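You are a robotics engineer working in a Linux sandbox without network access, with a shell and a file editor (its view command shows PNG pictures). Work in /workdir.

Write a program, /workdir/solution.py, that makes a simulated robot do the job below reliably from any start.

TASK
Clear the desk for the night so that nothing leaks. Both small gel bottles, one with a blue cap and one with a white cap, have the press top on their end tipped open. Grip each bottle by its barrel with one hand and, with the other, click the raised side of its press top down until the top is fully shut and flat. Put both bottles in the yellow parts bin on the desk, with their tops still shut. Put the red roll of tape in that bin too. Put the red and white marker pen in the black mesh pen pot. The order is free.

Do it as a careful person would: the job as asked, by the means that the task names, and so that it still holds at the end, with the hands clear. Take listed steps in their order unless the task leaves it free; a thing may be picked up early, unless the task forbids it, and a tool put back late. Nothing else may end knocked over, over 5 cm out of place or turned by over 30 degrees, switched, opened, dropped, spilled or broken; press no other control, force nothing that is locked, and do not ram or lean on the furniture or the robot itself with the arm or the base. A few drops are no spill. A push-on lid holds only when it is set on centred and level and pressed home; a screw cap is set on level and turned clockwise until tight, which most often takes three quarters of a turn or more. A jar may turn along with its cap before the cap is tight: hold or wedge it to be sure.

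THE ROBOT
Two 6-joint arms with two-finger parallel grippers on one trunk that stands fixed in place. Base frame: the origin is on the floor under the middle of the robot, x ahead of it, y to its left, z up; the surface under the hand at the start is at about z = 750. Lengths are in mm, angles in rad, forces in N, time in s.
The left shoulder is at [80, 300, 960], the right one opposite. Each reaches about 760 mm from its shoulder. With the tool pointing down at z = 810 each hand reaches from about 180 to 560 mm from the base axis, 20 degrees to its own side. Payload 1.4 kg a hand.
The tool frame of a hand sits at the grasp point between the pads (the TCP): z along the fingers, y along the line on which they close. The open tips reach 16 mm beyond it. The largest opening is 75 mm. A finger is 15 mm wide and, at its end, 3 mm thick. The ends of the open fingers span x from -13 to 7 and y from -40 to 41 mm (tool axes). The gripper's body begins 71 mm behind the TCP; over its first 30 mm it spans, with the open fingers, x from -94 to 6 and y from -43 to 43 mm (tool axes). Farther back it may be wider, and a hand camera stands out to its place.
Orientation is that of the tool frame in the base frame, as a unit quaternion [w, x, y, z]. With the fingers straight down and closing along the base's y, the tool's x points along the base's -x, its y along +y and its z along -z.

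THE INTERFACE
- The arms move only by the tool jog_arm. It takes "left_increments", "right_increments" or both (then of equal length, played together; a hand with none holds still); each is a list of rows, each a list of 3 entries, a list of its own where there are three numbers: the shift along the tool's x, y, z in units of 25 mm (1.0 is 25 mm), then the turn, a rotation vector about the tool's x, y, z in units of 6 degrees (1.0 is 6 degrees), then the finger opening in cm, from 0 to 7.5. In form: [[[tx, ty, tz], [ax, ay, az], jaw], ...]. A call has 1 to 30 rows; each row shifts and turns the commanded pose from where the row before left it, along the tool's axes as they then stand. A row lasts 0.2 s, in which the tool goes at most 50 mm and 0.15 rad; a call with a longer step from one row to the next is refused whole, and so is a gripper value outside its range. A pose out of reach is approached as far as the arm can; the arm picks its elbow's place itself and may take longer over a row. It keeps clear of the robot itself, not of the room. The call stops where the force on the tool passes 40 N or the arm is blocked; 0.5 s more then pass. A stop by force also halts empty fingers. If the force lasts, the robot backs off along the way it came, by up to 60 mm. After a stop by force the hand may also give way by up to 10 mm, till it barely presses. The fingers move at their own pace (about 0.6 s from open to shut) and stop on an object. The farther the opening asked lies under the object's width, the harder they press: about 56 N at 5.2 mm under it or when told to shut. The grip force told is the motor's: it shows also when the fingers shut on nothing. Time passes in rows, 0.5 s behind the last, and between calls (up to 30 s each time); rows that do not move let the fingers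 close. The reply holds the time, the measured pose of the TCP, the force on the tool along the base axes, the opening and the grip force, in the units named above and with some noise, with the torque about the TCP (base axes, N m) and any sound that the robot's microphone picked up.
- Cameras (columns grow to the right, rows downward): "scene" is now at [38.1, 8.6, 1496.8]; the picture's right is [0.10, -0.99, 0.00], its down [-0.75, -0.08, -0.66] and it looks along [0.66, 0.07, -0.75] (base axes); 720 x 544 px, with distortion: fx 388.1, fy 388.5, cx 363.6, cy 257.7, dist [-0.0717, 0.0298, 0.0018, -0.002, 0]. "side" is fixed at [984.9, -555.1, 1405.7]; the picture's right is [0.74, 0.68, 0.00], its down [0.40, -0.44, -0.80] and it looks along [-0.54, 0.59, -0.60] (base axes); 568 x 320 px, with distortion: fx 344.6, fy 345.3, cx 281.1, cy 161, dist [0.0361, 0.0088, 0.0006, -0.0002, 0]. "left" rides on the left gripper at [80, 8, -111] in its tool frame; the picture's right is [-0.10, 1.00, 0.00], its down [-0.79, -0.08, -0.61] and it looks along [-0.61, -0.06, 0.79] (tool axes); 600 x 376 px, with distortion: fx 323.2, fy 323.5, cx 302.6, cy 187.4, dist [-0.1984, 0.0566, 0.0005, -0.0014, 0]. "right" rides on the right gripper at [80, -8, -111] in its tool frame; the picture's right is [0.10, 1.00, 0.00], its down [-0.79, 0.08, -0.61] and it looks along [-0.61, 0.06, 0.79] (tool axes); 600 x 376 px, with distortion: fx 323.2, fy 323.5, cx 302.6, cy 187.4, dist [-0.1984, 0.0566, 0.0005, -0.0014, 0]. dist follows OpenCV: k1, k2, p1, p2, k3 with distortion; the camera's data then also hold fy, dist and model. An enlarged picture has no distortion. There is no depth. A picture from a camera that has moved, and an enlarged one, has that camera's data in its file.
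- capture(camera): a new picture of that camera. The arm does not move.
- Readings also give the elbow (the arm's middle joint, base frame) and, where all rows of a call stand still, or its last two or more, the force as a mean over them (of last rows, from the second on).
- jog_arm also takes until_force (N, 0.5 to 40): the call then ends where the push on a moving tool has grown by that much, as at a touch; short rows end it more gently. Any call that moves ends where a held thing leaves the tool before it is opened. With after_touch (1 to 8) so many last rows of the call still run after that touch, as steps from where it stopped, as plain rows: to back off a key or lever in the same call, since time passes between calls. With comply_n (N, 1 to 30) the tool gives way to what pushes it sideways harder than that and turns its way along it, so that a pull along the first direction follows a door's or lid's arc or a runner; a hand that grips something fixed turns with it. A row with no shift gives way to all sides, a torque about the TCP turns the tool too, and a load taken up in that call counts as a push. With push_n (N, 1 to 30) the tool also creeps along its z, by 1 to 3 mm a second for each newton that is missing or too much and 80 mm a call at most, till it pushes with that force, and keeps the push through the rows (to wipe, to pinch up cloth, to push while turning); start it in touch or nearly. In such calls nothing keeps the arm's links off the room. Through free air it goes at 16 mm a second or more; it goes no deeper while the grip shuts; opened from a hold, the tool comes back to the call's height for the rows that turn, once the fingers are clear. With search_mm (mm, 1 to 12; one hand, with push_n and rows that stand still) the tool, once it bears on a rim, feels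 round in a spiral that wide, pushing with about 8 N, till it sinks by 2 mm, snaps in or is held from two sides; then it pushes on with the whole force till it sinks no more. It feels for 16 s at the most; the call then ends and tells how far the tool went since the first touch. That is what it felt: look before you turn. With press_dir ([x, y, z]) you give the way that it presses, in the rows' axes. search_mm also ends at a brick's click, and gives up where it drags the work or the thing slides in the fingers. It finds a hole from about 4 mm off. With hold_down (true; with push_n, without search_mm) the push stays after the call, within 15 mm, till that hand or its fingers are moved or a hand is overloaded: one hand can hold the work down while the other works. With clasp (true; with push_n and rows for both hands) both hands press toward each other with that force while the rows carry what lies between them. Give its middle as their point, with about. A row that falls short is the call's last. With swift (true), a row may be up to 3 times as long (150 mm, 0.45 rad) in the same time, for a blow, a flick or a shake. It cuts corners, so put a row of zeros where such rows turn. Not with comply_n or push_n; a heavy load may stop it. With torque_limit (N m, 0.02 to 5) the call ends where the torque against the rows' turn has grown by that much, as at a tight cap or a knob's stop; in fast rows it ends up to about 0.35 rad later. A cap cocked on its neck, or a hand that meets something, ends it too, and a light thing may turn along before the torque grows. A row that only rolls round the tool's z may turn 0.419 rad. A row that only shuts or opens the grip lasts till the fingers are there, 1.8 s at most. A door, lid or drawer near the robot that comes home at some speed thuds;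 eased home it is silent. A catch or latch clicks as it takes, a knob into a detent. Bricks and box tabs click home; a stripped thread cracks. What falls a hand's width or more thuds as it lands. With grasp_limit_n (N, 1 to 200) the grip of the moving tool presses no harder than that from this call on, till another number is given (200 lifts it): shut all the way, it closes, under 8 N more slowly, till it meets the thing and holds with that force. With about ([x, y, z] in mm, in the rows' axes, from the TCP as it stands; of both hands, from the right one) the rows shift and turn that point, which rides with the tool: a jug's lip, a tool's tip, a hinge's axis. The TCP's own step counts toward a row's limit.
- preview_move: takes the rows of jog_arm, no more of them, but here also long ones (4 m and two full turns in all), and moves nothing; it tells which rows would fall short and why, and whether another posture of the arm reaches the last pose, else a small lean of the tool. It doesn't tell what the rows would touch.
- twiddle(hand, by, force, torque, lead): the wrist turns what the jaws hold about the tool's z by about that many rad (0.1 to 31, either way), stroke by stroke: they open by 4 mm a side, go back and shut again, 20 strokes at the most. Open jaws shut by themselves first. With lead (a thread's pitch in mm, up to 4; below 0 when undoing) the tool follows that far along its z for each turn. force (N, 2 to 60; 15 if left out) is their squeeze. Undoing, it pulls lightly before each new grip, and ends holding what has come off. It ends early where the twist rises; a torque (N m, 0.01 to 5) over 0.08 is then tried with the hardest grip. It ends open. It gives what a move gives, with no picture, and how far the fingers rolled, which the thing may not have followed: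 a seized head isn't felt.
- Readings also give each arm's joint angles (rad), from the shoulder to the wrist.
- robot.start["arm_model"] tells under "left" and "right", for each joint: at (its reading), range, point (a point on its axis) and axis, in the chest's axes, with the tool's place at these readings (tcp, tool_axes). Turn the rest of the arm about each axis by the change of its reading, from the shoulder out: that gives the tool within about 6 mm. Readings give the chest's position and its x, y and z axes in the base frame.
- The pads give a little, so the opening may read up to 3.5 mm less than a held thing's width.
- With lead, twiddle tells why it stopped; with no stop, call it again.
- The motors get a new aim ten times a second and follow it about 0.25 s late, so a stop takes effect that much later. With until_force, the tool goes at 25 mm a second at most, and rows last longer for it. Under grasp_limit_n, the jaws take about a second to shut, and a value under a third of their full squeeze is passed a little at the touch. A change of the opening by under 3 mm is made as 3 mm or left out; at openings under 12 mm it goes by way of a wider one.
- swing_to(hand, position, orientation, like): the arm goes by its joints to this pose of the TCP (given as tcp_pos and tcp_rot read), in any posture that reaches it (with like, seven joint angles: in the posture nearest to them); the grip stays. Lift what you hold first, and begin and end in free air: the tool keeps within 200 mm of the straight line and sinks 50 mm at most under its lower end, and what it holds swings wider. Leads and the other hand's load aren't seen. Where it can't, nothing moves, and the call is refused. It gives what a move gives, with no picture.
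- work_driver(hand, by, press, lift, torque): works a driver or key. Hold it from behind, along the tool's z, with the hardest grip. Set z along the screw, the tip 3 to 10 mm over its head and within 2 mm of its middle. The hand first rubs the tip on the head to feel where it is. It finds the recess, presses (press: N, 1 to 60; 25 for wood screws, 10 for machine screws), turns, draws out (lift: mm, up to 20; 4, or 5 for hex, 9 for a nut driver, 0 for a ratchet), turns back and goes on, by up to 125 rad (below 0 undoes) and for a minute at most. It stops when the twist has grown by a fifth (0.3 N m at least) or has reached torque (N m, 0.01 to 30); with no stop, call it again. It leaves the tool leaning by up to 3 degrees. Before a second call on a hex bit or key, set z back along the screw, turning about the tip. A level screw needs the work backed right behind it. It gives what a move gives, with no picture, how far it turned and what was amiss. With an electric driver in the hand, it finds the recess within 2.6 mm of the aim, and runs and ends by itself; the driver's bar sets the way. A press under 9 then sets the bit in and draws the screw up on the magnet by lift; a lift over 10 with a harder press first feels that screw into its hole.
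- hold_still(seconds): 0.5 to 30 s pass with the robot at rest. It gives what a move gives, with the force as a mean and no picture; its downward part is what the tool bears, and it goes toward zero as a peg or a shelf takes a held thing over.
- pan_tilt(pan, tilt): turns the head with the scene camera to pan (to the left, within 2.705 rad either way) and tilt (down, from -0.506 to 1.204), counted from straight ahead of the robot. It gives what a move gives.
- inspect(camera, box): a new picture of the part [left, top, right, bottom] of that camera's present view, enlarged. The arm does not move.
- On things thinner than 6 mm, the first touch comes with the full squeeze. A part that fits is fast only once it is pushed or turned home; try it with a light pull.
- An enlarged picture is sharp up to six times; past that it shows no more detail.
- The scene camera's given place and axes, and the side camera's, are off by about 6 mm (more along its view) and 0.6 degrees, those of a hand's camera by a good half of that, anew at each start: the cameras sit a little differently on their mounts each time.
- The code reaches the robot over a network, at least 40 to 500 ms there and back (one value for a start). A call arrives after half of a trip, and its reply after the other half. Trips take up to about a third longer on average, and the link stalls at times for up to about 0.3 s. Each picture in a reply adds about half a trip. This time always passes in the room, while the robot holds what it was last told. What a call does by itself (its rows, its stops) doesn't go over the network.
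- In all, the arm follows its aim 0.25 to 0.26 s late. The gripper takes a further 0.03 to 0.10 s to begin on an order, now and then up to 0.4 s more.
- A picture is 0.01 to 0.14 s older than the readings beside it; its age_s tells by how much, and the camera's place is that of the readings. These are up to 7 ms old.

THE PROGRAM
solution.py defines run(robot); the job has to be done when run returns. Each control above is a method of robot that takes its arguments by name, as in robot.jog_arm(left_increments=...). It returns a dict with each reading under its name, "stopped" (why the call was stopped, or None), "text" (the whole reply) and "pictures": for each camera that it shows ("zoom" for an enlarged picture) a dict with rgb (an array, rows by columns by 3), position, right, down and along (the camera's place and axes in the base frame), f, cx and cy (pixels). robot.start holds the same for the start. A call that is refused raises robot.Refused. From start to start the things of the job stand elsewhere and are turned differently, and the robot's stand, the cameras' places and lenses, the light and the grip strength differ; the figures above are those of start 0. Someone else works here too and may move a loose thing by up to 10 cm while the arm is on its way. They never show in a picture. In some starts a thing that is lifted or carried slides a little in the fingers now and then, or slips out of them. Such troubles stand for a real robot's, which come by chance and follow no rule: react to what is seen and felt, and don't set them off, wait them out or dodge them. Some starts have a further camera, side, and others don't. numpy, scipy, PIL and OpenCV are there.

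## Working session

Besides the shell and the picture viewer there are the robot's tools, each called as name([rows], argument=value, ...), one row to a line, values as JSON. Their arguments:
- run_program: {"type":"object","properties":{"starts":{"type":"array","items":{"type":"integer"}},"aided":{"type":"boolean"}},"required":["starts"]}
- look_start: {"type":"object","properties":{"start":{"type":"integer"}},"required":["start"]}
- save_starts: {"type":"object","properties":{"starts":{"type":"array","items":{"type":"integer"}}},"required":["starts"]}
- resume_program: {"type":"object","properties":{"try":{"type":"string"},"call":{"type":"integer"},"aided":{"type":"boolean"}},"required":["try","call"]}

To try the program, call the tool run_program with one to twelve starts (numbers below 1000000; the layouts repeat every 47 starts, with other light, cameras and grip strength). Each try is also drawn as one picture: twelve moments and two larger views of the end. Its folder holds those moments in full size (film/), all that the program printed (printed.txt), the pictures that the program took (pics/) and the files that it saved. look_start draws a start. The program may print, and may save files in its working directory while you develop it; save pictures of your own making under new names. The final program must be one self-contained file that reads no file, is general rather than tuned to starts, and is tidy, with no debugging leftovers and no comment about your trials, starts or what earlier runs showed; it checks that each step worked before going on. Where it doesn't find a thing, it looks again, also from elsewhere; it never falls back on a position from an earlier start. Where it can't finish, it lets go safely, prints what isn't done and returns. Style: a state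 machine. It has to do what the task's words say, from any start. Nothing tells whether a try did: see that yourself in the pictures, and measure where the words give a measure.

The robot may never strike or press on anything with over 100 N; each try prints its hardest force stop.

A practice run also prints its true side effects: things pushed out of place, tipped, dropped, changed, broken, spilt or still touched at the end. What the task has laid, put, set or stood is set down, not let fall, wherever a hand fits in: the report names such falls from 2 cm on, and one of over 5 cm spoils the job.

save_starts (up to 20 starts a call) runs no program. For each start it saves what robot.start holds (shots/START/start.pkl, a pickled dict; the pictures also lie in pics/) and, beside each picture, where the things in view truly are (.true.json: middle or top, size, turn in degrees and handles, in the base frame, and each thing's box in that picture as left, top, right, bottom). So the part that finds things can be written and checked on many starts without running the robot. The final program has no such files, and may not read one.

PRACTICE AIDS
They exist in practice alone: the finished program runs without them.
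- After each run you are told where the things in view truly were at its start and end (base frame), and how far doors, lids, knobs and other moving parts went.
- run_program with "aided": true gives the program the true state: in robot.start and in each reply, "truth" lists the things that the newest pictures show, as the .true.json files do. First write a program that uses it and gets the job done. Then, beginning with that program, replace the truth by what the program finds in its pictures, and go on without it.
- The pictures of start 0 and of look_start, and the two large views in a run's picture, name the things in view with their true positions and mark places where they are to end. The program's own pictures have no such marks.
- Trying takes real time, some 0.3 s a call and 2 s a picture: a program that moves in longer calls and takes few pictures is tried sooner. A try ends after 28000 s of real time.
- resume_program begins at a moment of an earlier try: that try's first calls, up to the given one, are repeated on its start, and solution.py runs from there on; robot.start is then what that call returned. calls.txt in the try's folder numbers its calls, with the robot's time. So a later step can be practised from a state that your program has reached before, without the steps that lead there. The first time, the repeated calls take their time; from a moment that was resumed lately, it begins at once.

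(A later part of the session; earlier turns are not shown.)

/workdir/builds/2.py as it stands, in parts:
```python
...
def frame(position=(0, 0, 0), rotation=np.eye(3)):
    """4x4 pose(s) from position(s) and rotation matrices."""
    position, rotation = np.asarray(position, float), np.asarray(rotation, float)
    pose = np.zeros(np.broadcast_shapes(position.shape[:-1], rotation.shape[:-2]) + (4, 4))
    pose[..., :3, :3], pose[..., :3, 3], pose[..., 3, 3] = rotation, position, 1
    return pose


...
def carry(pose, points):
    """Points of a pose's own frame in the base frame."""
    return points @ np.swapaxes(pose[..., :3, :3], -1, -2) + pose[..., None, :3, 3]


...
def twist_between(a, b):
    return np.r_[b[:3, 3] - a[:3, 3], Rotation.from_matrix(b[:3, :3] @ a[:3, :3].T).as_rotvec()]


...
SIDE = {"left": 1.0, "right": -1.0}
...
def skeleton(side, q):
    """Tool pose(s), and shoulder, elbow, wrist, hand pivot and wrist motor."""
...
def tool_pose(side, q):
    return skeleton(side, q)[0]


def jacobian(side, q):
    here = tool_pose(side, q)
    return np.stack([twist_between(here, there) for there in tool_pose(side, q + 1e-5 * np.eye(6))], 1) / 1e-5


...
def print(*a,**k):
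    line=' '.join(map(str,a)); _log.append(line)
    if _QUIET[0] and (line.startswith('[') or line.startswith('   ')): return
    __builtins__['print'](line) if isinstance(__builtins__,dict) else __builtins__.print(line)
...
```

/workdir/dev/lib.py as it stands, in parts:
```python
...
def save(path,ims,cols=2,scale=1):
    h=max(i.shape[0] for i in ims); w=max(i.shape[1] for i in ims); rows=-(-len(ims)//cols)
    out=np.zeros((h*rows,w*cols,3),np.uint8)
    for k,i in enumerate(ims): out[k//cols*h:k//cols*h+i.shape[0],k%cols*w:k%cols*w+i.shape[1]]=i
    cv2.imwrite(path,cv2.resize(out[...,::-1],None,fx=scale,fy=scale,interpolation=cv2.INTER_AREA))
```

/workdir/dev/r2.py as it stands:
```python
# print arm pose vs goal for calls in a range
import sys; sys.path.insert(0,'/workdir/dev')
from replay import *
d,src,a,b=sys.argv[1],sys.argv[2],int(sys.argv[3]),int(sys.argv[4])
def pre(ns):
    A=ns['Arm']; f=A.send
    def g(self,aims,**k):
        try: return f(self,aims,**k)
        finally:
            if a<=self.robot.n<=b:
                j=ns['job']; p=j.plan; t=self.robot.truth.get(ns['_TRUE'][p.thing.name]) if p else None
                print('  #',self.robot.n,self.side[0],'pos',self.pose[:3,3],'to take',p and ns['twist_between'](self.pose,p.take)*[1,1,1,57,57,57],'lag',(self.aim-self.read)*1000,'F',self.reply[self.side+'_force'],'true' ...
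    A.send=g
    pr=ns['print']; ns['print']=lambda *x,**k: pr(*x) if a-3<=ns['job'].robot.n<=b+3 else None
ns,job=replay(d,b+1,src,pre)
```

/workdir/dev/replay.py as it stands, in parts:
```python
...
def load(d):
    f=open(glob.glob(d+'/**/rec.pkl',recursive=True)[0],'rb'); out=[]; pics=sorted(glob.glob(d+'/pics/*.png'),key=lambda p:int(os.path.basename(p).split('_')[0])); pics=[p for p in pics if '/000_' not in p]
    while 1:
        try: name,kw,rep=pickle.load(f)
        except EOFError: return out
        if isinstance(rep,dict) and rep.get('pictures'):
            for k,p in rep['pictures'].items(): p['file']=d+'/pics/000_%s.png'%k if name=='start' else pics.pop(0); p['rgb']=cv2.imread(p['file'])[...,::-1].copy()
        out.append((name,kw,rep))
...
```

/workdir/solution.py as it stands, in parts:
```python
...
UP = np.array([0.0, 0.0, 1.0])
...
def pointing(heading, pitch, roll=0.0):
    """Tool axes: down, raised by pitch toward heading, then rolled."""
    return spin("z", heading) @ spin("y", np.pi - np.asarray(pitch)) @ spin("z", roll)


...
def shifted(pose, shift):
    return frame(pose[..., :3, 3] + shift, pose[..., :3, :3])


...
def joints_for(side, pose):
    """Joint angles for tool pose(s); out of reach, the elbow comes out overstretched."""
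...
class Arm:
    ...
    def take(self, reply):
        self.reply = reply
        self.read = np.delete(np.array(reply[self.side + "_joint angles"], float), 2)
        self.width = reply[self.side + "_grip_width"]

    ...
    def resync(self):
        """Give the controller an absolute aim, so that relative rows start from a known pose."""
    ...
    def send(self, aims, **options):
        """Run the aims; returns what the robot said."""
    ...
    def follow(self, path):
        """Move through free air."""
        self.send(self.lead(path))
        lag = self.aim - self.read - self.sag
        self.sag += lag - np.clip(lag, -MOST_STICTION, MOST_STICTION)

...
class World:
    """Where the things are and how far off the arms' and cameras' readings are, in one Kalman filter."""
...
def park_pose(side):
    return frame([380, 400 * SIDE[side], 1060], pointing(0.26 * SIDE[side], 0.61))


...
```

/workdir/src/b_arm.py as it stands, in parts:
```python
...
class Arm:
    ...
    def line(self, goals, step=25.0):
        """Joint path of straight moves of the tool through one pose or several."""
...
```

```bash
cd /workdir && cat > dev/a1.py <<'EOF'
exec(open('/workdir/dev/lib.py').read())
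for d in sys.argv[1:]:
    moves,pics=pickle.load(open(d+'/an.pkl','rb'))
    for side in SIDE:
        M=[m for m in moves if m['side']==side and m['state'] not in('press','slide')]
        print(d,side,len(M))
        for j in range(6):
            out=[]
            for big in (1,0):
                rows=[]
                for m in M:
                    seq=np.r_[m['a0'][j],m['aims'][:,j]]; dq=m['read'][j]-m['r0'][j]; last=seq[-1]-seq[max(-4,-len(seq))]
                    if abs(dq)<.002 or np.sign(last)!=np.sign(dq): continue
                    if (abs(dq)>.03)!=big: continue
                    rows.append((np.sign(dq),1000*(m['aim'][j]-m['read'][j])))
                r=np.array(rows).reshape(-1,2)
                out.append(' '.join('%+d: n%3d %s'%(s,(r[:,0]==s).sum(),np.percentile(r[r[:,0]==s,1],[10,50,90])) for s in (1,-1) if (r[:,0]==s).any()))
            print('  J%d big %s | small %s'%(j+1,*out))
EOF
python3 dev/a1.py runs/018_start12 runs/018_start1;  OMP_NUM_THREADS=1 python3 dev/r2.py runs/018_start1 builds/2.py 123 133 | grep '#' | cut -c1-200
```

```text
runs/018_start12 left 119
  J1 big +1: n 18 [-0.   3.8  6. ] -1: n 19 [-7.  -3.1 -0.5] | small +1: n 37 [-0.6  2.2  5.2] -1: n 26 [-4.  -2.8  1.5]
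  J2 big +1: n 31 [ 5.4  9.6 14.7] -1: n 27 [-16.7  -9.7  -2.5] | small +1: n 23 [ 4.2 10.1 18.4] -1: n 22 [-15.3 -12.6  -7.8]
  J3 big +1: n 33 [-11.3   0.4   9.9] -1: n 31 [-18.6  -5.3   1.4] | small +1: n 21 [-4.2  3.1  9.7] -1: n 24 [-21.1 -11.3  -3.5]
  J4 big +1: n 31 [-2.2  3.4 13.6] -1: n 32 [-15.1  -5.8   2. ] | small +1: n 22 [-1.8  2.8  8.7] -1: n 26 [-12.8  -3.    5.8]
  J5 big +1: n 16 [1.  6.5 9.1] -1: n 18 [-10.6  -6.4  -3.5] | small +1: n 23 [2.5 4.  7. ] -1: n 25 [-10.   -4.3  -1.7]
  J6 big +1: n 19 [1.  5.4 9.1] -1: n 18 [-8.9 -4.9 -2.6] | small +1: n 28 [-0.1  3.1  6.4] -1: n 28 [-7.3 -3.6 -0.1]
runs/018_start12 right 57
  J1 big +1: n 11 [0.6 3.1 4.7] -1: n  9 [-4.3 -2.3 -1.1] | small +1: n 14 [2.5 3.  4.6] -1: n 13 [-3.6 -0.6  1.9]
  J2 big +1: n 13 [ 6.4 11.5 15.9] -1: n 10 [-19.4  -9.   -6. ] | small +1: n 17 [ 7.7 12.1 17. ] -1: n 10 [-18.  -14.2 -12.7]
  J3 big +1: n 14 [ 1.   6.  10.8] -1: n 16 [-21.3  -2.7   7.4] | small +1: n  9 [ 0.8  4.1 11.6] -1: n 15 [-12.8  -7.4  -4.6]
  J4 big +1: n 12 [-10.2  -0.8  16.2] -1: n 17 [-10.3  -5.7   0.9] | small +1: n 16 [-7.5 -0.1  6.6] -1: n 12 [-7.1 -3.8  5.1]
  J5 big +1: n  7 [ 0.8  4.  10.1] -1: n  7 [-14.6  -7.6  -5.2] | small +1: n 14 [ 3.2  7.1 10.6] -1: n 12 [-7.6 -6.6 -3.5]
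  J6 big +1: n 11 [0.2 3.8 6.3] -1: n 11 [-10.2  -4.3  -1.6] | small +1: n 18 [-0.9  2.3  6.7] -1: n 10 [-7.8 -1.9  2.1]
runs/018_start1 left 160
  J1 big +1: n 19 [1.8 3.4 6.4] -1: n 19 [-8.5 -5.4  1.1] | small +1: n 47 [-0.8  2.4  6.8] -1: n 40 [-5.4 -2.5  0.8]
  J2 big +1: n 44 [-2.3  8.3 16.9] -1: n 30 [-17.2 -10.4  -1.2] | small +1: n 28 [ 2.4  9.6 21.6] -1: n 41 [-24.5 -13.   -6. ]
  J3 big +1: n 40 [-3.7  3.4 12.3] -1: n 42 [-22.7  -7.    9.9] | small +1: n 45 [-4.4  3.1 13.1] -1: n 25 [-28.  -12.2  -3.3]
  J4 big +1: n 36 [-5.1  4.8 13.5] -1: n 49 [-16.4  -5.4   3.2] | small +1: n 28 [-4.3  5.5 11.3] -1: n 30 [-12.7  -3.4   4. ]
  J5 big +1: n 20 [-0.6  3.2  9.5] -1: n 15 [-11.7  -6.6  -3.2] | small +1: n 38 [1.9 5.1 8.8] -1: n 43 [-10.   -5.2  -1. ]
  J6 big +1: n 22 [0.2 4.9 9.1] -1: n 19 [-8.2 -4.6  1.3] | small +1: n 41 [-0.9  2.9  8.1] -1: n 47 [-6.2 -3.4  0.9]
runs/018_start1 right 65
  J1 big +1: n 10 [1.6 2.8 3.8] -1: n  8 [-6.2 -3.   2.2] | small +1: n 16 [-0.5  2.7  5. ] -1: n 18 [-4.2 -2.2  1. ]
  J2 big +1: n 15 [ 2.  14.  25.3] -1: n 12 [-16.6 -10.   -6.7] | small +1: n 16 [ 1.2 10.3 16.6] -1: n 13 [-28.1 -19.5 -11.5]
  J3 big +1: n 20 [-13.1   2.3  16. ] -1: n 22 [-32.   -5.2   9.5] | small +1: n  8 [-7.3 10.1 20. ] -1: n  7 [-18.1  -7.5  16.8]
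  J4 big +1: n 15 [-3.1  7.2 26.7] -1: n 16 [-19.5  -4.8   3.2] | small +1: n 14 [ 1.2  4.5 12.6] -1: n 13 [-17.   -4.7   2.5]
  J5 big +1: n  8 [ 2.4  6.  11.5] -1: n  5 [-10.4  -2.5  -1. ] | small +1: n 19 [2.7 4.6 7.4] -1: n 20 [-5.  -1.5  0.3]
  J6 big +1: n  9 [1.7 4.5 9.9] -1: n 10 [-8.8 -4.9 -0.6] | small +1: n 12 [-0.7  2.3  5.7] -1: n 14 [-8.2 -3.  -1.5]
  # 123 r pos [629.5 -84.1 897.5] to take [ 18.7   1.2 -51.6   0.1   0.1  -0. ] lag [  2.8  15.2 -20.   -0.2   3.9   4.5] F [-4.0, -3.2, 0.4] true [649.0, -68.0, 794.0] 
  # 125 r pos [620.  -96.3 885.3] to take [ 22.2   4.7 -39.4   0.3  -1.5   0. ] lag [  0.3 -21.5  -7.   -5.1   0.1  -3.7] F [-0.4, 0.1, -1.4] true [649.0, -68.0, 794.0] 
  # 126 r pos [624.1 -93.9 903.4] to take [ 18.1   2.3 -57.5  -0.1   0.4   0.1] lag [  5.3 -11.9 -10.    1.4   5.1  -2.2] F [-2.8, -1.5, -1.4] true [649.0, -68.0, 794.0] 
  # 127 r pos [634.  -93.  871.9] to take [  8.2   1.4 -26.   -0.2   0.2  -0.1] lag [ -1.4  17.7 -19.2   0.1  -1.7  -3. ] F [-3.1, 0.1, 1.3] true [649.0, -68.0, 794.0] 
  # 128 r pos [634.5 -91.1 872.2] to take [  7.7  -0.5 -26.3  -0.    0.2   0. ] lag [ 2.5 14.4 -7.5  1.1  4.2 -0.8] F [-4.9, -2.8, 0.5] true [649.0, -68.0, 794.0] 
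  # 129 r pos [634.2 -93.6 870.5] to take [  8.    2.  -24.6   0.1  -0.1   0.1] lag [  0.1 -15.3  19.8 -13.9  -4.6  -1.6] F [5.1, 2.7, -0.4] true [649.0, -68.0, 794.0] 
  # 130 r pos [632.2 -92.2 867.2] to take [ 10.    0.6 -21.3  -0.1  -0.4  -0.1] lag [  4.5 -16.6  12.5 -10.8   1.9  -0. ] F [6.9, 2.8, 0.2] true [649.0, -68.0, 794.0] 
  # 131 r pos [631.1 -90.9 868.8] to take [ 11.1  -0.7 -22.9   0.2  -0.3  -0.2] lag [  1.  -14.9 -18.2   5.1   6.2  -1.2] F [3.9, 2.6, -2.0] true [649.0, -68.0, 794.0] 
  # 132 r pos [645.6 -89.3 849.6] to take [-3.4 -2.3 -3.7 -0.4  0.7  0.1] lag [-5.5  8.  -2.9 -4.6 -5.4 -6.4] F [3.4, 2.9, 0.4] true [649.0, -68.0, 794.0] 
  # 133 r pos [636.5 -94.7 834.6] to take [ 5.7  3.1 11.3  0.5 -1.6 -0.3] lag [ -3.  -18.   -7.6   4.4   0.1  -2.2] F [-4.9, -3.0, -1.0] true [649.0, -68.0, 794.0] 
```

```bash
cd /workdir && cat > dev/a2.py <<'EOF'
exec(open('/workdir/dev/lib.py').read())
def torque(side,q):
    # gravity torque per joint for point masses at elbow-mid, forearm-mid, wrist, hand
    def pts(q):
        pose,J=skeleton(side,q); return np.array([(J[0]+J[1])/2,J[1],(J[1]+J[2])/2,J[2],J[3],carry(pose,np.array([[-40,0,-90.]]))[0]])[:,2]
    m=np.array([.6,.6,.4,.4,.4,.8])
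    return np.array([-(pts(q+1e-5*e)-pts(q))@m/1e-5 for e in np.eye(6)])*9.81/1000
for d in sys.argv[1:]:
    moves,pics=pickle.load(open(d+'/an.pkl','rb'))
    for side in SIDE:
        M=[m for m in moves if m['side']==side and m['state'] not in('press','slide')]
        for m in M: m['T']=torque(side,m['read'])
        for j in range(6):
            X=[];Y=[];V=[]
            for m in M:
                seq=np.r_[m['a0'][j],m['aims'][:,j]]; dq=m['read'][j]-m['r0'][j]; last=seq[-1]-seq[-2]
                if abs(dq)<.003 or np.sign(last)!=np.sign(dq): continue
                s=np.sign(dq); T=m['T'][j]
                X.append([1,T,s,s*abs(T),s*min(abs(last),.06)*100]); Y.append(1000*(m['aim'][j]-m['read'][j]))
            X=np.array(X);Y=np.array(Y); w=np.ones(len(Y))
            for _ in range(5):
                c=np.linalg.solve((X.T*w)@X+np.eye(5)*.05,(X.T*w)@Y); r=Y-X@c; w=1/(1+(r/5)**2)
            print(d[-7:],side[0],'J%d n%3d'%(j+1,len(Y)),'T %.1f..%.1f'%(X[:,1].min(),X[:,1].max()),'c[1,T,s,s|T|,s*v]',np.round(c,1),'res',np.percentile(abs(r),[50,90]))
EOF
python3 dev/a2.py runs/018_start12 runs/018_start1
```

```text
start12 l J1 n 88 T 0.0..0.0 c[1,T,s,s|T|,s*v] [ 0.2 -0.   2.3  0.   0.3] res [1.7 3.9]
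start12 l J2 n 93 T 4.0..12.7 c[1,T,s,s|T|,s*v] [ 1.7 -0.3  6.3  0.6 -0.1] res [2.6 8.1]
start12 l J3 n107 T 2.9..5.6 c[1,T,s,s|T|,s*v] [ 7.2 -2.4  7.3 -0.3 -0.4] res [ 4.6 12. ]
start12 l J4 n109 T 0.2..1.2 c[1,T,s,s|T|,s*v] [-0.6 -0.1 -0.2  3.3  0.8] res [ 4.  10.9]
start12 l J5 n 66 T -0.2..0.3 c[1,T,s,s|T|,s*v] [-0.8  5.8  3.5  0.3  1.4] res [1.5 4.3]
start12 l J6 n 77 T -0.0..0.0 c[1,T,s,s|T|,s*v] [-0.3  0.3  3.4  0.5  0.4] res [2.  5.4]
start12 r J1 n 38 T 0.0..0.0 c[1,T,s,s|T|,s*v] [ 0.5 -0.   2.7 -0.  -0. ] res [1.2 4. ]
start12 r J2 n 39 T 4.2..12.3 c[1,T,s,s|T|,s*v] [ 6.  -0.8  5.7  0.7  0.5] res [2.1 8.3]
start12 r J3 n 53 T 3.3..5.4 c[1,T,s,s|T|,s*v] [-6.8  1.4  0.7  1.2  0.1] res [ 3.6 14. ]
start12 r J4 n 55 T -0.3..1.0 c[1,T,s,s|T|,s*v] [-1.4 -2.4 -3.9  6.2  1.3] res [3.5 8.6]
start12 r J5 n 36 T -0.5..0.5 c[1,T,s,s|T|,s*v] [ 0.4 -3.7  3.5  7.3  0.4] res [2.  5.6]
start12 r J6 n 44 T -0.0..0.0 c[1,T,s,s|T|,s*v] [-0.4 -0.1  2.6 -0.   0.1] res [2.3 5.5]
_start1 l J1 n105 T -0.0..0.0 c[1,T,s,s|T|,s*v] [-0.1 -0.   3.1 -0.   0.3] res [1.9 4.7]
_start1 l J2 n135 T 1.2..12.2 c[1,T,s,s|T|,s*v] [-2.4  0.   4.4  0.9 -0.4] res [ 3.9 10. ]
_start1 l J3 n149 T 1.0..5.7 c[1,T,s,s|T|,s*v] [ 4.6 -1.8 -0.7  1.8 -0.2] res [ 4.8 17.9]
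_start1 l J4 n140 T -0.2..1.3 c[1,T,s,s|T|,s*v] [-0.1 -0.1  2.8  3.6  0.2] res [ 5.2 11.5]
_start1 l J5 n101 T -0.4..0.5 c[1,T,s,s|T|,s*v] [-0.4 -7.1  4.2  9.8 -0.1] res [2.  4.8]
_start1 l J6 n116 T -0.0..0.0 c[1,T,s,s|T|,s*v] [ 0.1  0.9  3.1 -1.   0.3] res [2.4 6. ]
_start1 r J1 n 47 T 0.0..0.0 c[1,T,s,s|T|,s*v] [ 0.2  0.   2.3  0.  -0. ] res [1.6 4.4]
_start1 r J2 n 53 T 4.2..12.3 c[1,T,s,s|T|,s*v] [ 3.7 -0.6 -1.2  1.   1.5] res [ 4.2 13.2]
_start1 r J3 n 57 T 4.5..5.5 c[1,T,s,s|T|,s*v] [-3.2  0.3 10.8 -2.4  2.6] res [10.2 21.9]
_start1 r J4 n 57 T 0.2..1.1 c[1,T,s,s|T|,s*v] [ 5.3 -5.3  8.9 -5.   0.3] res [ 4.4 16.6]
_start1 r J5 n 39 T -0.2..0.5 c[1,T,s,s|T|,s*v] [ 1.2 -1.8  1.7  8.9  0.7] res [1.2 3.9]
_start1 r J6 n 37 T -0.0..0.0 c[1,T,s,s|T|,s*v] [-0.7 -0.6  3.8  0.9  0.2] res [2.3 5.6]
```

```bash
cd /workdir && cat >> dev/lib.py <<'EOF'
def scatter(sets,xr,yr,title='',size=(400,300)):
    im=np.full((size[1],size[0],3),255,np.uint8); P=lambda x,y:(int((x-xr[0])/(xr[1]-xr[0])*size[0]),int((yr[1]-y)/(yr[1]-yr[0])*size[1]))
    for x in np.linspace(*xr,9): cv2.line(im,P(x,yr[0]),P(x,yr[1]),(120,120,120) if x==0 else (225,225,225)); cv2.putText(im,'%g'%x,P(x,yr[0]+.01*(yr[1]-yr[0])),0,.33,(0,0,0))
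    for y in np.linspace(*yr,9): cv2.line(im,P(xr[0],y),P(xr[1],y),(120,120,120) if y==0 else (225,225,225)); cv2.putText(im,'%g'%y,P(xr[0],y),0,.33,(0,0,0))
    for k,(xs,ys) in enumerate(sets):
        for x,y in zip(xs,ys): cv2.circle(im,P(np.clip(x,*xr),np.clip(y,*yr)),2,[(220,0,0),(0,0,220),(0,150,0),(200,120,0),(150,0,150),(0,0,0)][k%6],-1)
    cv2.putText(im,title,(60,14),0,.45,(0,0,0)); return im
EOF
cat > dev/a3.py <<'EOF'
exec(open('/workdir/dev/lib.py').read())
ims=[]
D=[pickle.load(open(d+'/an.pkl','rb'))[0] for d in sys.argv[1:]]
for j in range(6):
    sets=[]
    for moves in D:
        for side in SIDE:
            M=[m for m in moves if m['side']==side and m['state'] not in('press','slide') and len(m['aims'])==1]
            sets.append(([1000*(m['aim'][j]-m['r0'][j]) for m in M],[1000*(m['read'][j]-m['r0'][j]) for m in M]))
    ims.append(scatter(sets,(-40,40),(-40,40),'J%d moved vs aim-read0'%(j+1),(480,400)))
save('/tmp/m.png',ims,3)
EOF
python3 dev/a3.py runs/018_start12 runs/018_start1
```

```text
(no output)
```

View /tmp/m.png

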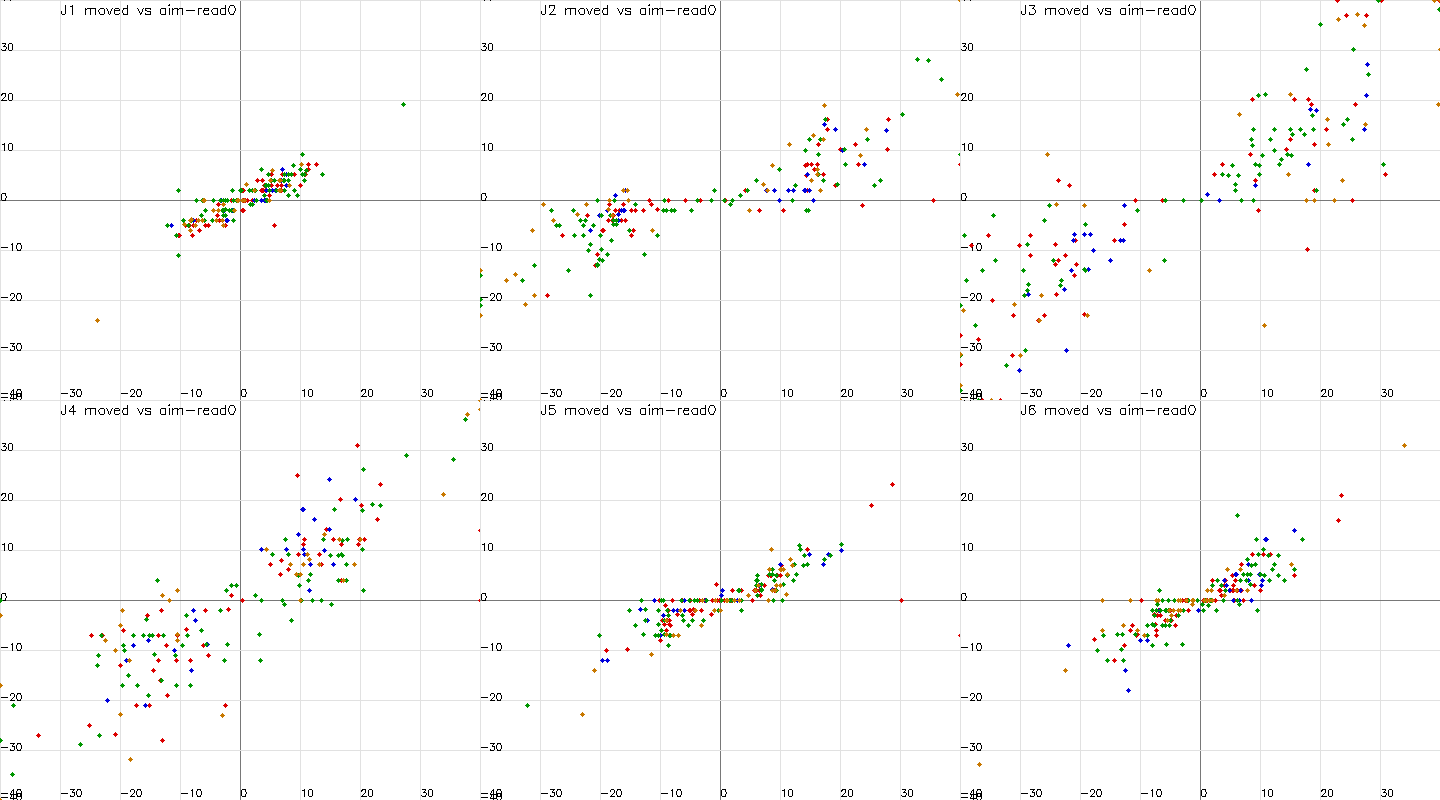

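```bash
cd /workdir && cat > dev/a4.py <<'EOF'
exec(open('/workdir/dev/lib.py').read())
from replay import load
L=load('runs/018_start1')
np.set_printoptions(precision=2)
Q=np.array([np.delete(r['left_joint angles'],2) for n,k,r in L if isinstance(r,dict) and 'left_joint angles' in r])
for j in range(6):
    u=np.unique(np.round(Q[:,j],3)); print(j,np.unique(np.round(np.diff(u)*1000),return_counts=True)[1][:8],np.unique(np.round(np.diff(u)*1000))[:8])
for side in SIDE:
    E=[]
    for n,k,r in L:
        if isinstance(r,dict) and 'left_joint angles' in r:
            q=np.delete(r[side+'_joint angles'],2); w,x,y,z=r[side+'_tcp_rot']
            E.append(twist_between(tool_pose(side,q),frame(r[side+'_tcp_pos'],Rotation.from_quat([x,y,z,w]).as_matrix()))*[1,1,1,1000,1000,1000])
    E=np.array(E); print(side,E.mean(0),E.std(0))
for i in range(124,135):
    n,k,r=L[i]
    if 'right_tcp_pos' in r: print(i,r['right_joint angles'],r['right_tcp_pos'],r['clock'],len(k.get('right_increments',[])), r['left_joint angles'],r['left_tcp_pos'])
print(L[133][2]['text'])
EOF
python3 dev/a4.py
```

```text
0 [17 55  9 10  8  3  3  3] [1. 2. 3. 4. 5. 6. 7. 9.]
1 [16 52 16 13 17  3 12  1] [1. 2. 3. 4. 5. 6. 7. 8.]
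2 [13 48 18 14 11  1 15  1] [1. 2. 3. 4. 5. 6. 7. 8.]
3 [12 31 16 16 18  6  8  1] [1. 2. 3. 4. 5. 6. 7. 8.]
4 [14 53 13 10  4  2  5  1] [1. 2. 3. 4. 5. 6. 7. 8.]
5 [17 52 13 13 13  2  8  4] [1. 2. 3. 4. 5. 6. 7. 9.]
left [-0.04 -0.07  0.13 -0.24  0.19  0.04] [0.21 0.3  0.35 0.92 1.24 1.04]
right [ 0.1   0.08  0.1   0.41 -0.21  0.41] [0.23 0.26 0.33 0.85 1.07 0.98]
125 [0.44, 0.878, 0.0, 1.063, 0.407, 1.794, 0.26] [626.2, -62.4, 898.6] 261.3 1 [-0.316, -0.127, 0.0, 1.658, 0.977, 1.592, -0.065] [377.0, 410.1, 1071.9]
126 [0.443, 0.859, 0.0, 1.042, 0.414, 1.801, 0.26] [629.4, -58.9, 916.5] 262.2 1 [-0.316, -0.127, 0.0, 1.658, 0.977, 1.592, -0.065] [377.0, 410.2, 1072.0]
127 [0.436, 0.93, 0.0, 1.038, 0.347, 1.792, 0.255] [639.5, -57.8, 885.8] 263.4 3 [-0.316, -0.127, 0.0, 1.658, 0.977, 1.592, -0.065] [377.0, 410.2, 1072.0]
128 [0.44, 0.939, 0.0, 1.019, 0.36, 1.798, 0.257] [639.8, -56.0, 885.1] 264.2 1 [-0.316, -0.127, 0.0, 1.658, 0.977, 1.592, -0.065] [377.0, 410.2, 1072.0]
129 [0.436, 0.939, 0.0, 1.023, 0.361, 1.796, 0.255] [639.4, -58.2, 883.5] 265.1 1 [-0.316, -0.127, 0.0, 1.658, 0.977, 1.592, -0.065] [377.0, 410.3, 1072.1]
130 [0.438, 0.937, 0.0, 1.038, 0.351, 1.791, 0.257] [637.6, -57.1, 880.2] 266.1 1 [-0.316, -0.127, 0.0, 1.658, 0.977, 1.592, -0.065] [377.0, 410.3, 1072.1]
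131 [0.442, 0.934, 0.0, 1.037, 0.356, 1.796, 0.255] [636.6, -56.1, 882.5] 266.9 1 [-0.316, -0.127, 0.0, 1.658, 0.977, 1.592, -0.065] [377.0, 410.3, 1072.1]
132 [0.435, 1.007, 0.0, 0.988, 0.311, 1.794, 0.255] [651.0, -54.0, 863.7] 268.4 4 [-0.316, -0.127, 0.0, 1.658, 0.977, 1.592, -0.065] [377.1, 410.3, 1072.2]
133 [0.431, 1.009, 0.0, 1.023, 0.316, 1.787, 0.248] [642.4, -59.8, 847.6] 269.4 1 [-0.316, -0.127, 0.0, 1.658, 0.977, 1.592, -0.065] [377.1, 410.3, 1072.2]
134 [0.431, 1.007, 0.0, 1.023, 0.318, 1.789, 0.248] [642.4, -60.3, 848.0] 270.6 2 [-0.316, -0.127, 0.0, 1.658, 0.977, 1.592, -0.065] [377.1, 410.3, 1072.3]
clock: 269.4
left_tcp_pos: [377.1, 410.3, 1072.2]
left_tcp_rot: [0.304, -0.123, 0.942, 0.069]
left_force: [0.6, -0.9, -0.9]
left_ft_torque: [0.01, 0.04, -0.01]
left_grip_width: 36.8
left_gripper_force: 0.0
left_joint angles: [-0.316, -0.127, 0.0, 1.658, 0.977, 1.592, -0.065]
left_elbow: [47.2, 296.0, 1222.0]
right_tcp_pos: [642.4, -59.8, 847.6]
right_tcp_rot: [0.395, -0.042, 0.917, 0.034]
right_force: [-4.9, -3.0, -1.0]
right_ft_torque: [0.03, -0.08, -0.03]
right_grip_width: 48.0
right_gripper_force: 0.1
right_joint angles: [0.431, 1.009, 0.0, 1.023, 0.316, 1.787, 0.248]
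right_elbow: [280.8, -198.0, 1101.0]
right joints allow a turn about the tool's z of: [1.745, -2.269]
chest position: [0.2, -0.0, 959.9]
chest axes: [[1.0, 0.0, 0.0], [0.0, 1.0, 0.0], [0.0, 0.0, 1.0]]
head pan, tilt: [0.152, 0.949]
```

```bash
cd /workdir && cat > dev/a5.py <<'EOF'
exec(open('/workdir/dev/lib.py').read())
from replay import load
ims=[];S=[[] for j in range(6)];S2=[[] for j in range(6)]
for d in sys.argv[1:]:
    L=load(d); moves=pickle.load(open(d+'/an.pkl','rb'))[0]
    for side in SIDE:
        M=[m for m in moves if m['side']==side and m['state'] not in('press','slide')]
        for m in M:
            r=L[m['n']][2]; m['tau']=-jacobian(side,m['read']).T@np.r_[r[side+'_force'],1000*np.array(r[side+'_ft_torque'])]/1000
        for j in range(6):
            S[j].append(([1000*(m['aim']-m['read'])[j] for m in M],[m['tau'][j] for m in M]))
            S2[j].append(([1000*(m['read']-m['r0'])[j] for m in M],[m['tau'][j] for m in M]))
for j in range(6): ims.append(scatter(S[j],(-40,40),(-4,4) if j<3 else (-.6,.6),'J%d torque vs lag'%(j+1),(400,300)))
for j in range(6): ims.append(scatter(S2[j],(-80,80),(-4,4) if j<3 else (-.6,.6),'J%d torque vs moved'%(j+1),(400,300)))
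save('/tmp/m.png',ims,3)
EOF
python3 dev/a5.py runs/018_start12 runs/018_start1
```

```text
(no output)
```

View /tmp/m.png

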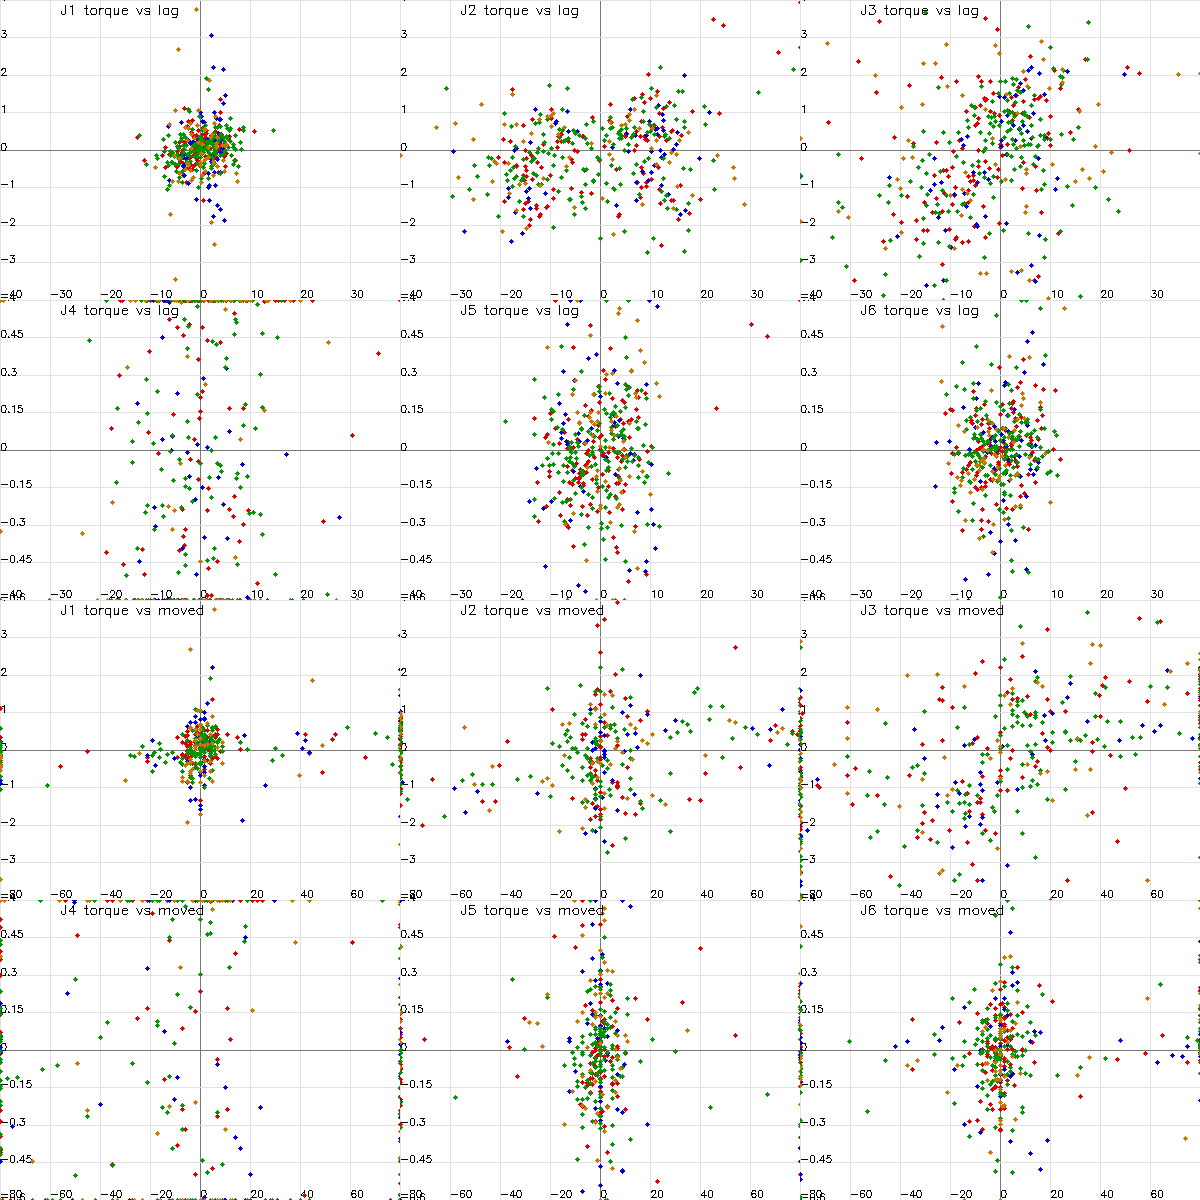

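```bash
cd /workdir && cat > dev/p4.py <<'EOF'
import pickle
def run(robot):
    w=World(robot); out=[]
    for side,pose in (('right',frame([635,-93,920],pointing(.44,.8))),('left',frame([330,130,900],pointing(-.6,.2)))):
        a=w.arms[side]; a.resync(); a.follow([joints_for(side,shifted(a.pose,50*UP)),joints_for(side,pose)]); a.resync(); base=a.aim.copy()
        for j in range(5):
            for v in list(range(0,41,5))+list(range(35,-41,-5))+list(range(-35,1,5)):
                a.send([base+np.eye(6)[j]*v/1000]); out.append((side,'sweep',j,a.aim-base,a.read-base))
        for rows in (1,4):
          for j in (1,2,3):
            for v in (30,-30,30,-30,30,-30,0):
                a.send(list(np.linspace(a.aim,base+np.eye(6)[j]*v/1000,rows+1)[1:])); out.append((side,'jump%d'%rows,j,a.aim-base,a.read-base))
        a.follow([joints_for(side,park_pose(side))])
    pickle.dump(out,open('out.pkl','wb'))
EOF
cat src/*.py dev/p4.py > solution.py
```

```text
(no output)
```

run_program(starts=[1], aided=true)

```text
start 1: the program ran to its end; ended at 391 s after 422 calls; force stops 0; side effects: none; picture: runs/019_start1/film.png
truly, at the start (base frame, mm): hand gel bottle middle [649.0, -68.0, 794.0], turned -81.0 degrees; blue press top middle [649.0, -68.0, 850.0], turned to 20.0 degrees (shut 0.0, open 20.0); parts bin middle [781.0, 249.0, 812.0], turned 93.0 degrees; nearly empty gel bottle middle [554.0, 38.0, 794.0], turned 31.0 degrees; white press top middle [554.0, 38.0, 850.0], turned to 20.0 degrees (shut 0.0, open 20.0); insulating tape middle [309.0, 268.0, 759.0], turned -160.0 degrees; marker pen middle [427.0, 139.0, 759.0], turned 110.0 degrees; pen pot middle [479.0, 348.0, 799.0], turned -145.0 degrees; rechargeable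 battery middle [359.0, 400.0, 778.0], turned 140.0 degrees; rechargeable battery middle [385.0, 426.0, 778.0], turned 29.0 degrees; rechargeable battery middle [334.0, 426.0, 778.0], turned 103.0 degrees; rechargeable battery middle [359.0, 451.0, 778.0], turned -8.0 degrees; battery rack middle [346.0, 438.0, 761.0], turned -45.0 degrees; rechargeable battery middle [308.0, 451.0, 778.0], turned 66.0 degrees; rechargeable battery middle [334.0, 477.0, 778.0], turned -45.0 degrees; test button middle [442.0, 491.0, 786.0], slid to -0.0 (shut 0.0, open 2.0)
truly, at the end (base frame, mm): hand gel bottle middle [649.0, -68.0, 794.0], turned -81.0 degrees; blue press top middle [649.0, -68.0, 850.0], turned to 20.0 degrees (shut 0.0, open 20.0); parts bin middle [781.0, 249.0, 812.0], turned 93.0 degrees; nearly empty gel bottle middle [554.0, 38.0, 794.0], turned 31.0 degrees; white press top middle [554.0, 38.0, 850.0], turned to 20.0 degrees (shut 0.0, open 20.0); insulating tape middle [309.0, 268.0, 759.0], turned -160.0 degrees; marker pen middle [427.0, 139.0, 759.0], turned 110.0 degrees; pen pot middle [479.0, 348.0, 799.0], turned -145.0 degrees; rechargeable battery middle [359.0, 400.0, 778.0], turned 140.0 degrees; rechargeable battery middle [385.0, 426.0, 778.0], turned 29.0 degrees; rechargeable battery middle [334.0, 426.0, 778.0], turned 103.0 degrees; rechargeable battery middle [359.0, 451.0, 778.0], turned -8.0 degrees; rechargeable battery middle [308.0, 451.0, 778.0], turned 66.0 degrees; rechargeable battery middle [334.0, 477.0, 778.0], turned -45.0 degrees; test button middle [442.0, 491.0, 786.0], slid to -0.0 (shut 0.0, open 2.0); battery tester lid middle [478.0, 527.0, 806.0], turned to -0.0 degrees (shut 0.0, open 125.0)
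truly, parts that move: blue press top turns from 0 (shut) to 20 (open) degrees: 20 at the start, 20 to 20 on the way, 20 at the end; white press top turns from 0 (shut) to 20 (open) degrees: 20 at the start, 20 to 20 on the way, 20 at the end; test button slides from 0 (shut) to 2 (open) mm: -0 at the start, -0 to -0 on the way, -0 at the end; battery tester lid turns from 0 (shut) to 125 (open) degrees: -0 at the start, -0 to -0 on the way, -0 at the end
```

```bash
cd /workdir && cat > dev/a6.py <<'EOF'
exec(open('/workdir/dev/lib.py').read())
out=pickle.load(open('runs/019_start1/out.pkl','rb')); ims=[]
for side in ('right','left'):
    for j in range(5):
        R=[o for o in out if o[:3]==(side,'sweep',j)]
        x=[1000*o[3][j] for o in R]
        im=scatter([(x,[1000*o[4][k] for o in R]) for k in range(6)],(-48,48),(-48,48),'%s J%d'%(side,j+1),(340,340))
        P=lambda x,y:(int((x+48)/96*340),int((48-y)/96*340))
        for a,b in zip(R,R[1:]): cv2.line(im,P(1000*a[3][j],1000*a[4][j]),P(1000*b[3][j],1000*b[4][j]),(0,0,0))
        ims.append(im)
    for t in('jump1','jump4'):
        for j in (1,2,3): print(side,t,j+1,[round(1000*o[4][j]) for o in out if o[:3]==(side,t,j)])
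save('/tmp/m.png',ims,5)
EOF
python3 dev/a6.py
```

```text
right jump1 2 [19, 5, 15, 7, 29, 7, 7]
right jump1 3 [12, -49, 18, -71, 4, -54, -36]
right jump1 4 [35, -14, 26, -24, 25, -19, 2]
right jump4 2 [19, 1, 14, 1, 26, -12, -12]
right jump4 3 [14, -47, 2, -45, 14, -43, -22]
right jump4 4 [30, -17, 40, -8, 33, -8, 5]
left jump1 2 [21, -27, 14, -24, 21, -19, -14]
left jump1 3 [26, -19, 33, -18, 35, -19, -2]
left jump1 4 [26, -19, 28, -21, 21, -28, -10]
left jump4 2 [25, -21, 20, -14, 25, -19, -1]
left jump4 3 [28, -26, 24, -21, 23, -28, 0]
left jump4 4 [25, -19, 32, -26, 21, -24, -8]
```

View /tmp/m.png

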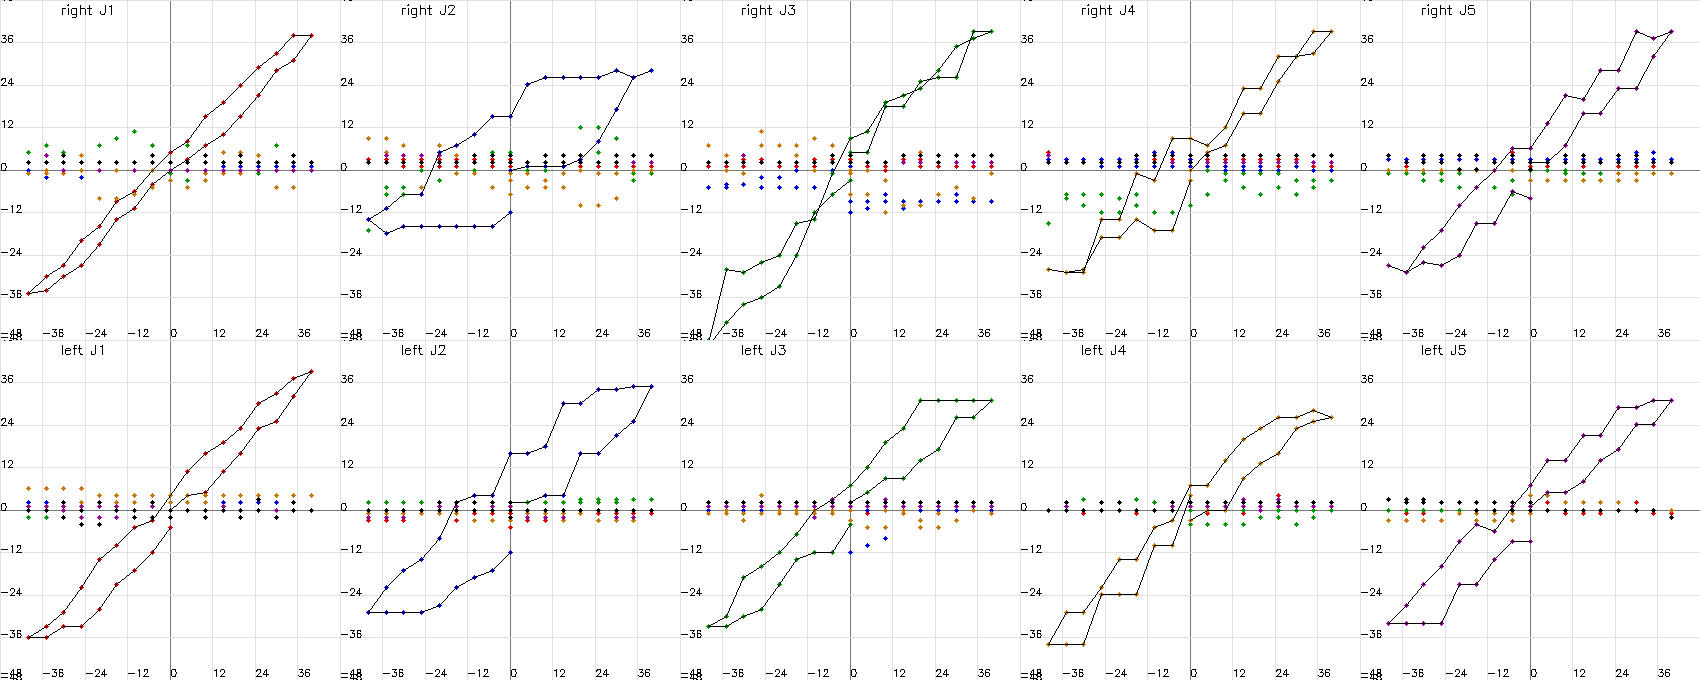

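```bash
cd /workdir && cat > dev/p4.py <<'EOF'
import pickle
def run(robot):
    w=World(robot); out=[]
    def swing(a,aim):
        pose=tool_pose(a.side,aim); x,y,z,w=Rotation.from_matrix(pose[:3,:3]).as_quat().tolist()
        a.take(robot.swing_to(hand=a.side,position=pose[:3,3].tolist(),orientation=[w,x,y,z],like=np.insert(aim,2,0).tolist())); a.aim=aim
    for side,pose in (('right',frame([635,-93,920],pointing(.44,.8))),):
        a=w.arms[side]; a.resync(); a.follow([joints_for(side,shifted(a.pose,50*UP)),joints_for(side,pose)]); a.resync(); base=a.aim.copy()
        for j in range(5):
            for v in list(range(0,41,5))+list(range(35,-41,-5))+list(range(-35,1,5)):
                swing(a,base+np.eye(6)[j]*v/1000); out.append((side,'sweep',j,a.aim-base,a.read-base))
        for t,f in (('swing',lambda q:swing(a,q)),('jog',lambda q:a.send([q])),('jogstill',lambda q:a.send([q,q,q]))):
            swing(a,base)
            for v in (20,-20)*12:
                f(base+np.eye(6)[0]*v/1000); out.append((side,t,0,a.aim-base,a.read-base))
        swing(a,base)
        for v in range(15): a.send([a.aim]); out.append((side,'still',0,a.aim-base,a.read-base))
    pickle.dump(out,open('out.pkl','wb'))
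EOF
cat src/*.py dev/p4.py > solution.py
```

```text
(no output)
```

run_program(starts=[1], aided=true)

```text
start 1: the program ran to its end; ended at 231 s after 259 calls; force stops 0; side effects: none; picture: runs/020_start1/film.png
truly, at the start (base frame, mm): hand gel bottle middle [649.0, -68.0, 794.0], turned -81.0 degrees; blue press top middle [649.0, -68.0, 850.0], turned to 20.0 degrees (shut 0.0, open 20.0); parts bin middle [781.0, 249.0, 812.0], turned 93.0 degrees; nearly empty gel bottle middle [554.0, 38.0, 794.0], turned 31.0 degrees; white press top middle [554.0, 38.0, 850.0], turned to 20.0 degrees (shut 0.0, open 20.0); insulating tape middle [309.0, 268.0, 759.0], turned -160.0 degrees; marker pen middle [427.0, 139.0, 759.0], turned 110.0 degrees; pen pot middle [479.0, 348.0, 799.0], turned -145.0 degrees; rechargeable battery middle [359.0, 400.0, 778.0], turned 140.0 degrees; rechargeable battery middle [385.0, 426.0, 778.0], turned 29.0 degrees; rechargeable battery middle [334.0, 426.0, 778.0], turned 103.0 degrees; rechargeable battery middle [359.0, 451.0, 778.0], turned -8.0 degrees; battery rack middle [346.0, 438.0, 761.0], turned -45.0 degrees; rechargeable battery middle [308.0, 451.0, 778.0], turned 66.0 degrees; rechargeable battery middle [334.0, 477.0, 778.0], turned -45.0 degrees; test button middle [442.0, 491.0, 786.0], slid to -0.0 (shut 0.0, open 2.0)
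truly, at the end (base frame, mm): hand gel bottle middle [649.0, -68.0, 794.0], turned -81.0 degrees; blue press top middle [649.0, -68.0, 850.0], turned to 20.0 degrees (shut 0.0, open 20.0); parts bin middle [781.0, 249.0, 812.0], turned 93.0 degrees; nearly empty gel bottle middle [554.0, 38.0, 794.0], turned 31.0 degrees; white press top middle [554.0, 38.0, 850.0], turned to 20.0 degrees (shut 0.0, open 20.0); insulating tape middle [309.0, 268.0, 759.0], turned -160.0 degrees; marker pen middle [427.0, 139.0, 759.0], turned 110.0 degrees; pen pot middle [479.0, 348.0, 799.0], turned -145.0 degrees; gel bottle cap middle [649.0, -68.0, 836.0], turned -81.0 degrees; rechargeable battery middle [359.0, 400.0, 778.0], turned 140.0 degrees; rechargeable battery middle [385.0, 426.0, 778.0], turned 29.0 degrees; white gel bottle cap middle [554.0, 38.0, 836.0], turned 31.0 degrees; rechargeable battery middle [334.0, 426.0, 778.0], turned 103.0 degrees; rechargeable battery middle [359.0, 451.0, 778.0], turned -8.0 degrees; battery rack middle [346.0, 438.0, 761.0], turned -45.0 degrees; rechargeable battery middle [308.0, 451.0, 778.0], turned 66.0 degrees
truly, parts that move: blue press top turns from 0 (shut) to 20 (open) degrees: 20 at the start, 20 to 20 on the way, 20 at the end; white press top turns from 0 (shut) to 20 (open) degrees: 20 at the start, 20 to 20 on the way, 20 at the end; test button slides from 0 (shut) to 2 (open) mm: -0 at the start, -0 to -0 on the way, -0 at the end
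```

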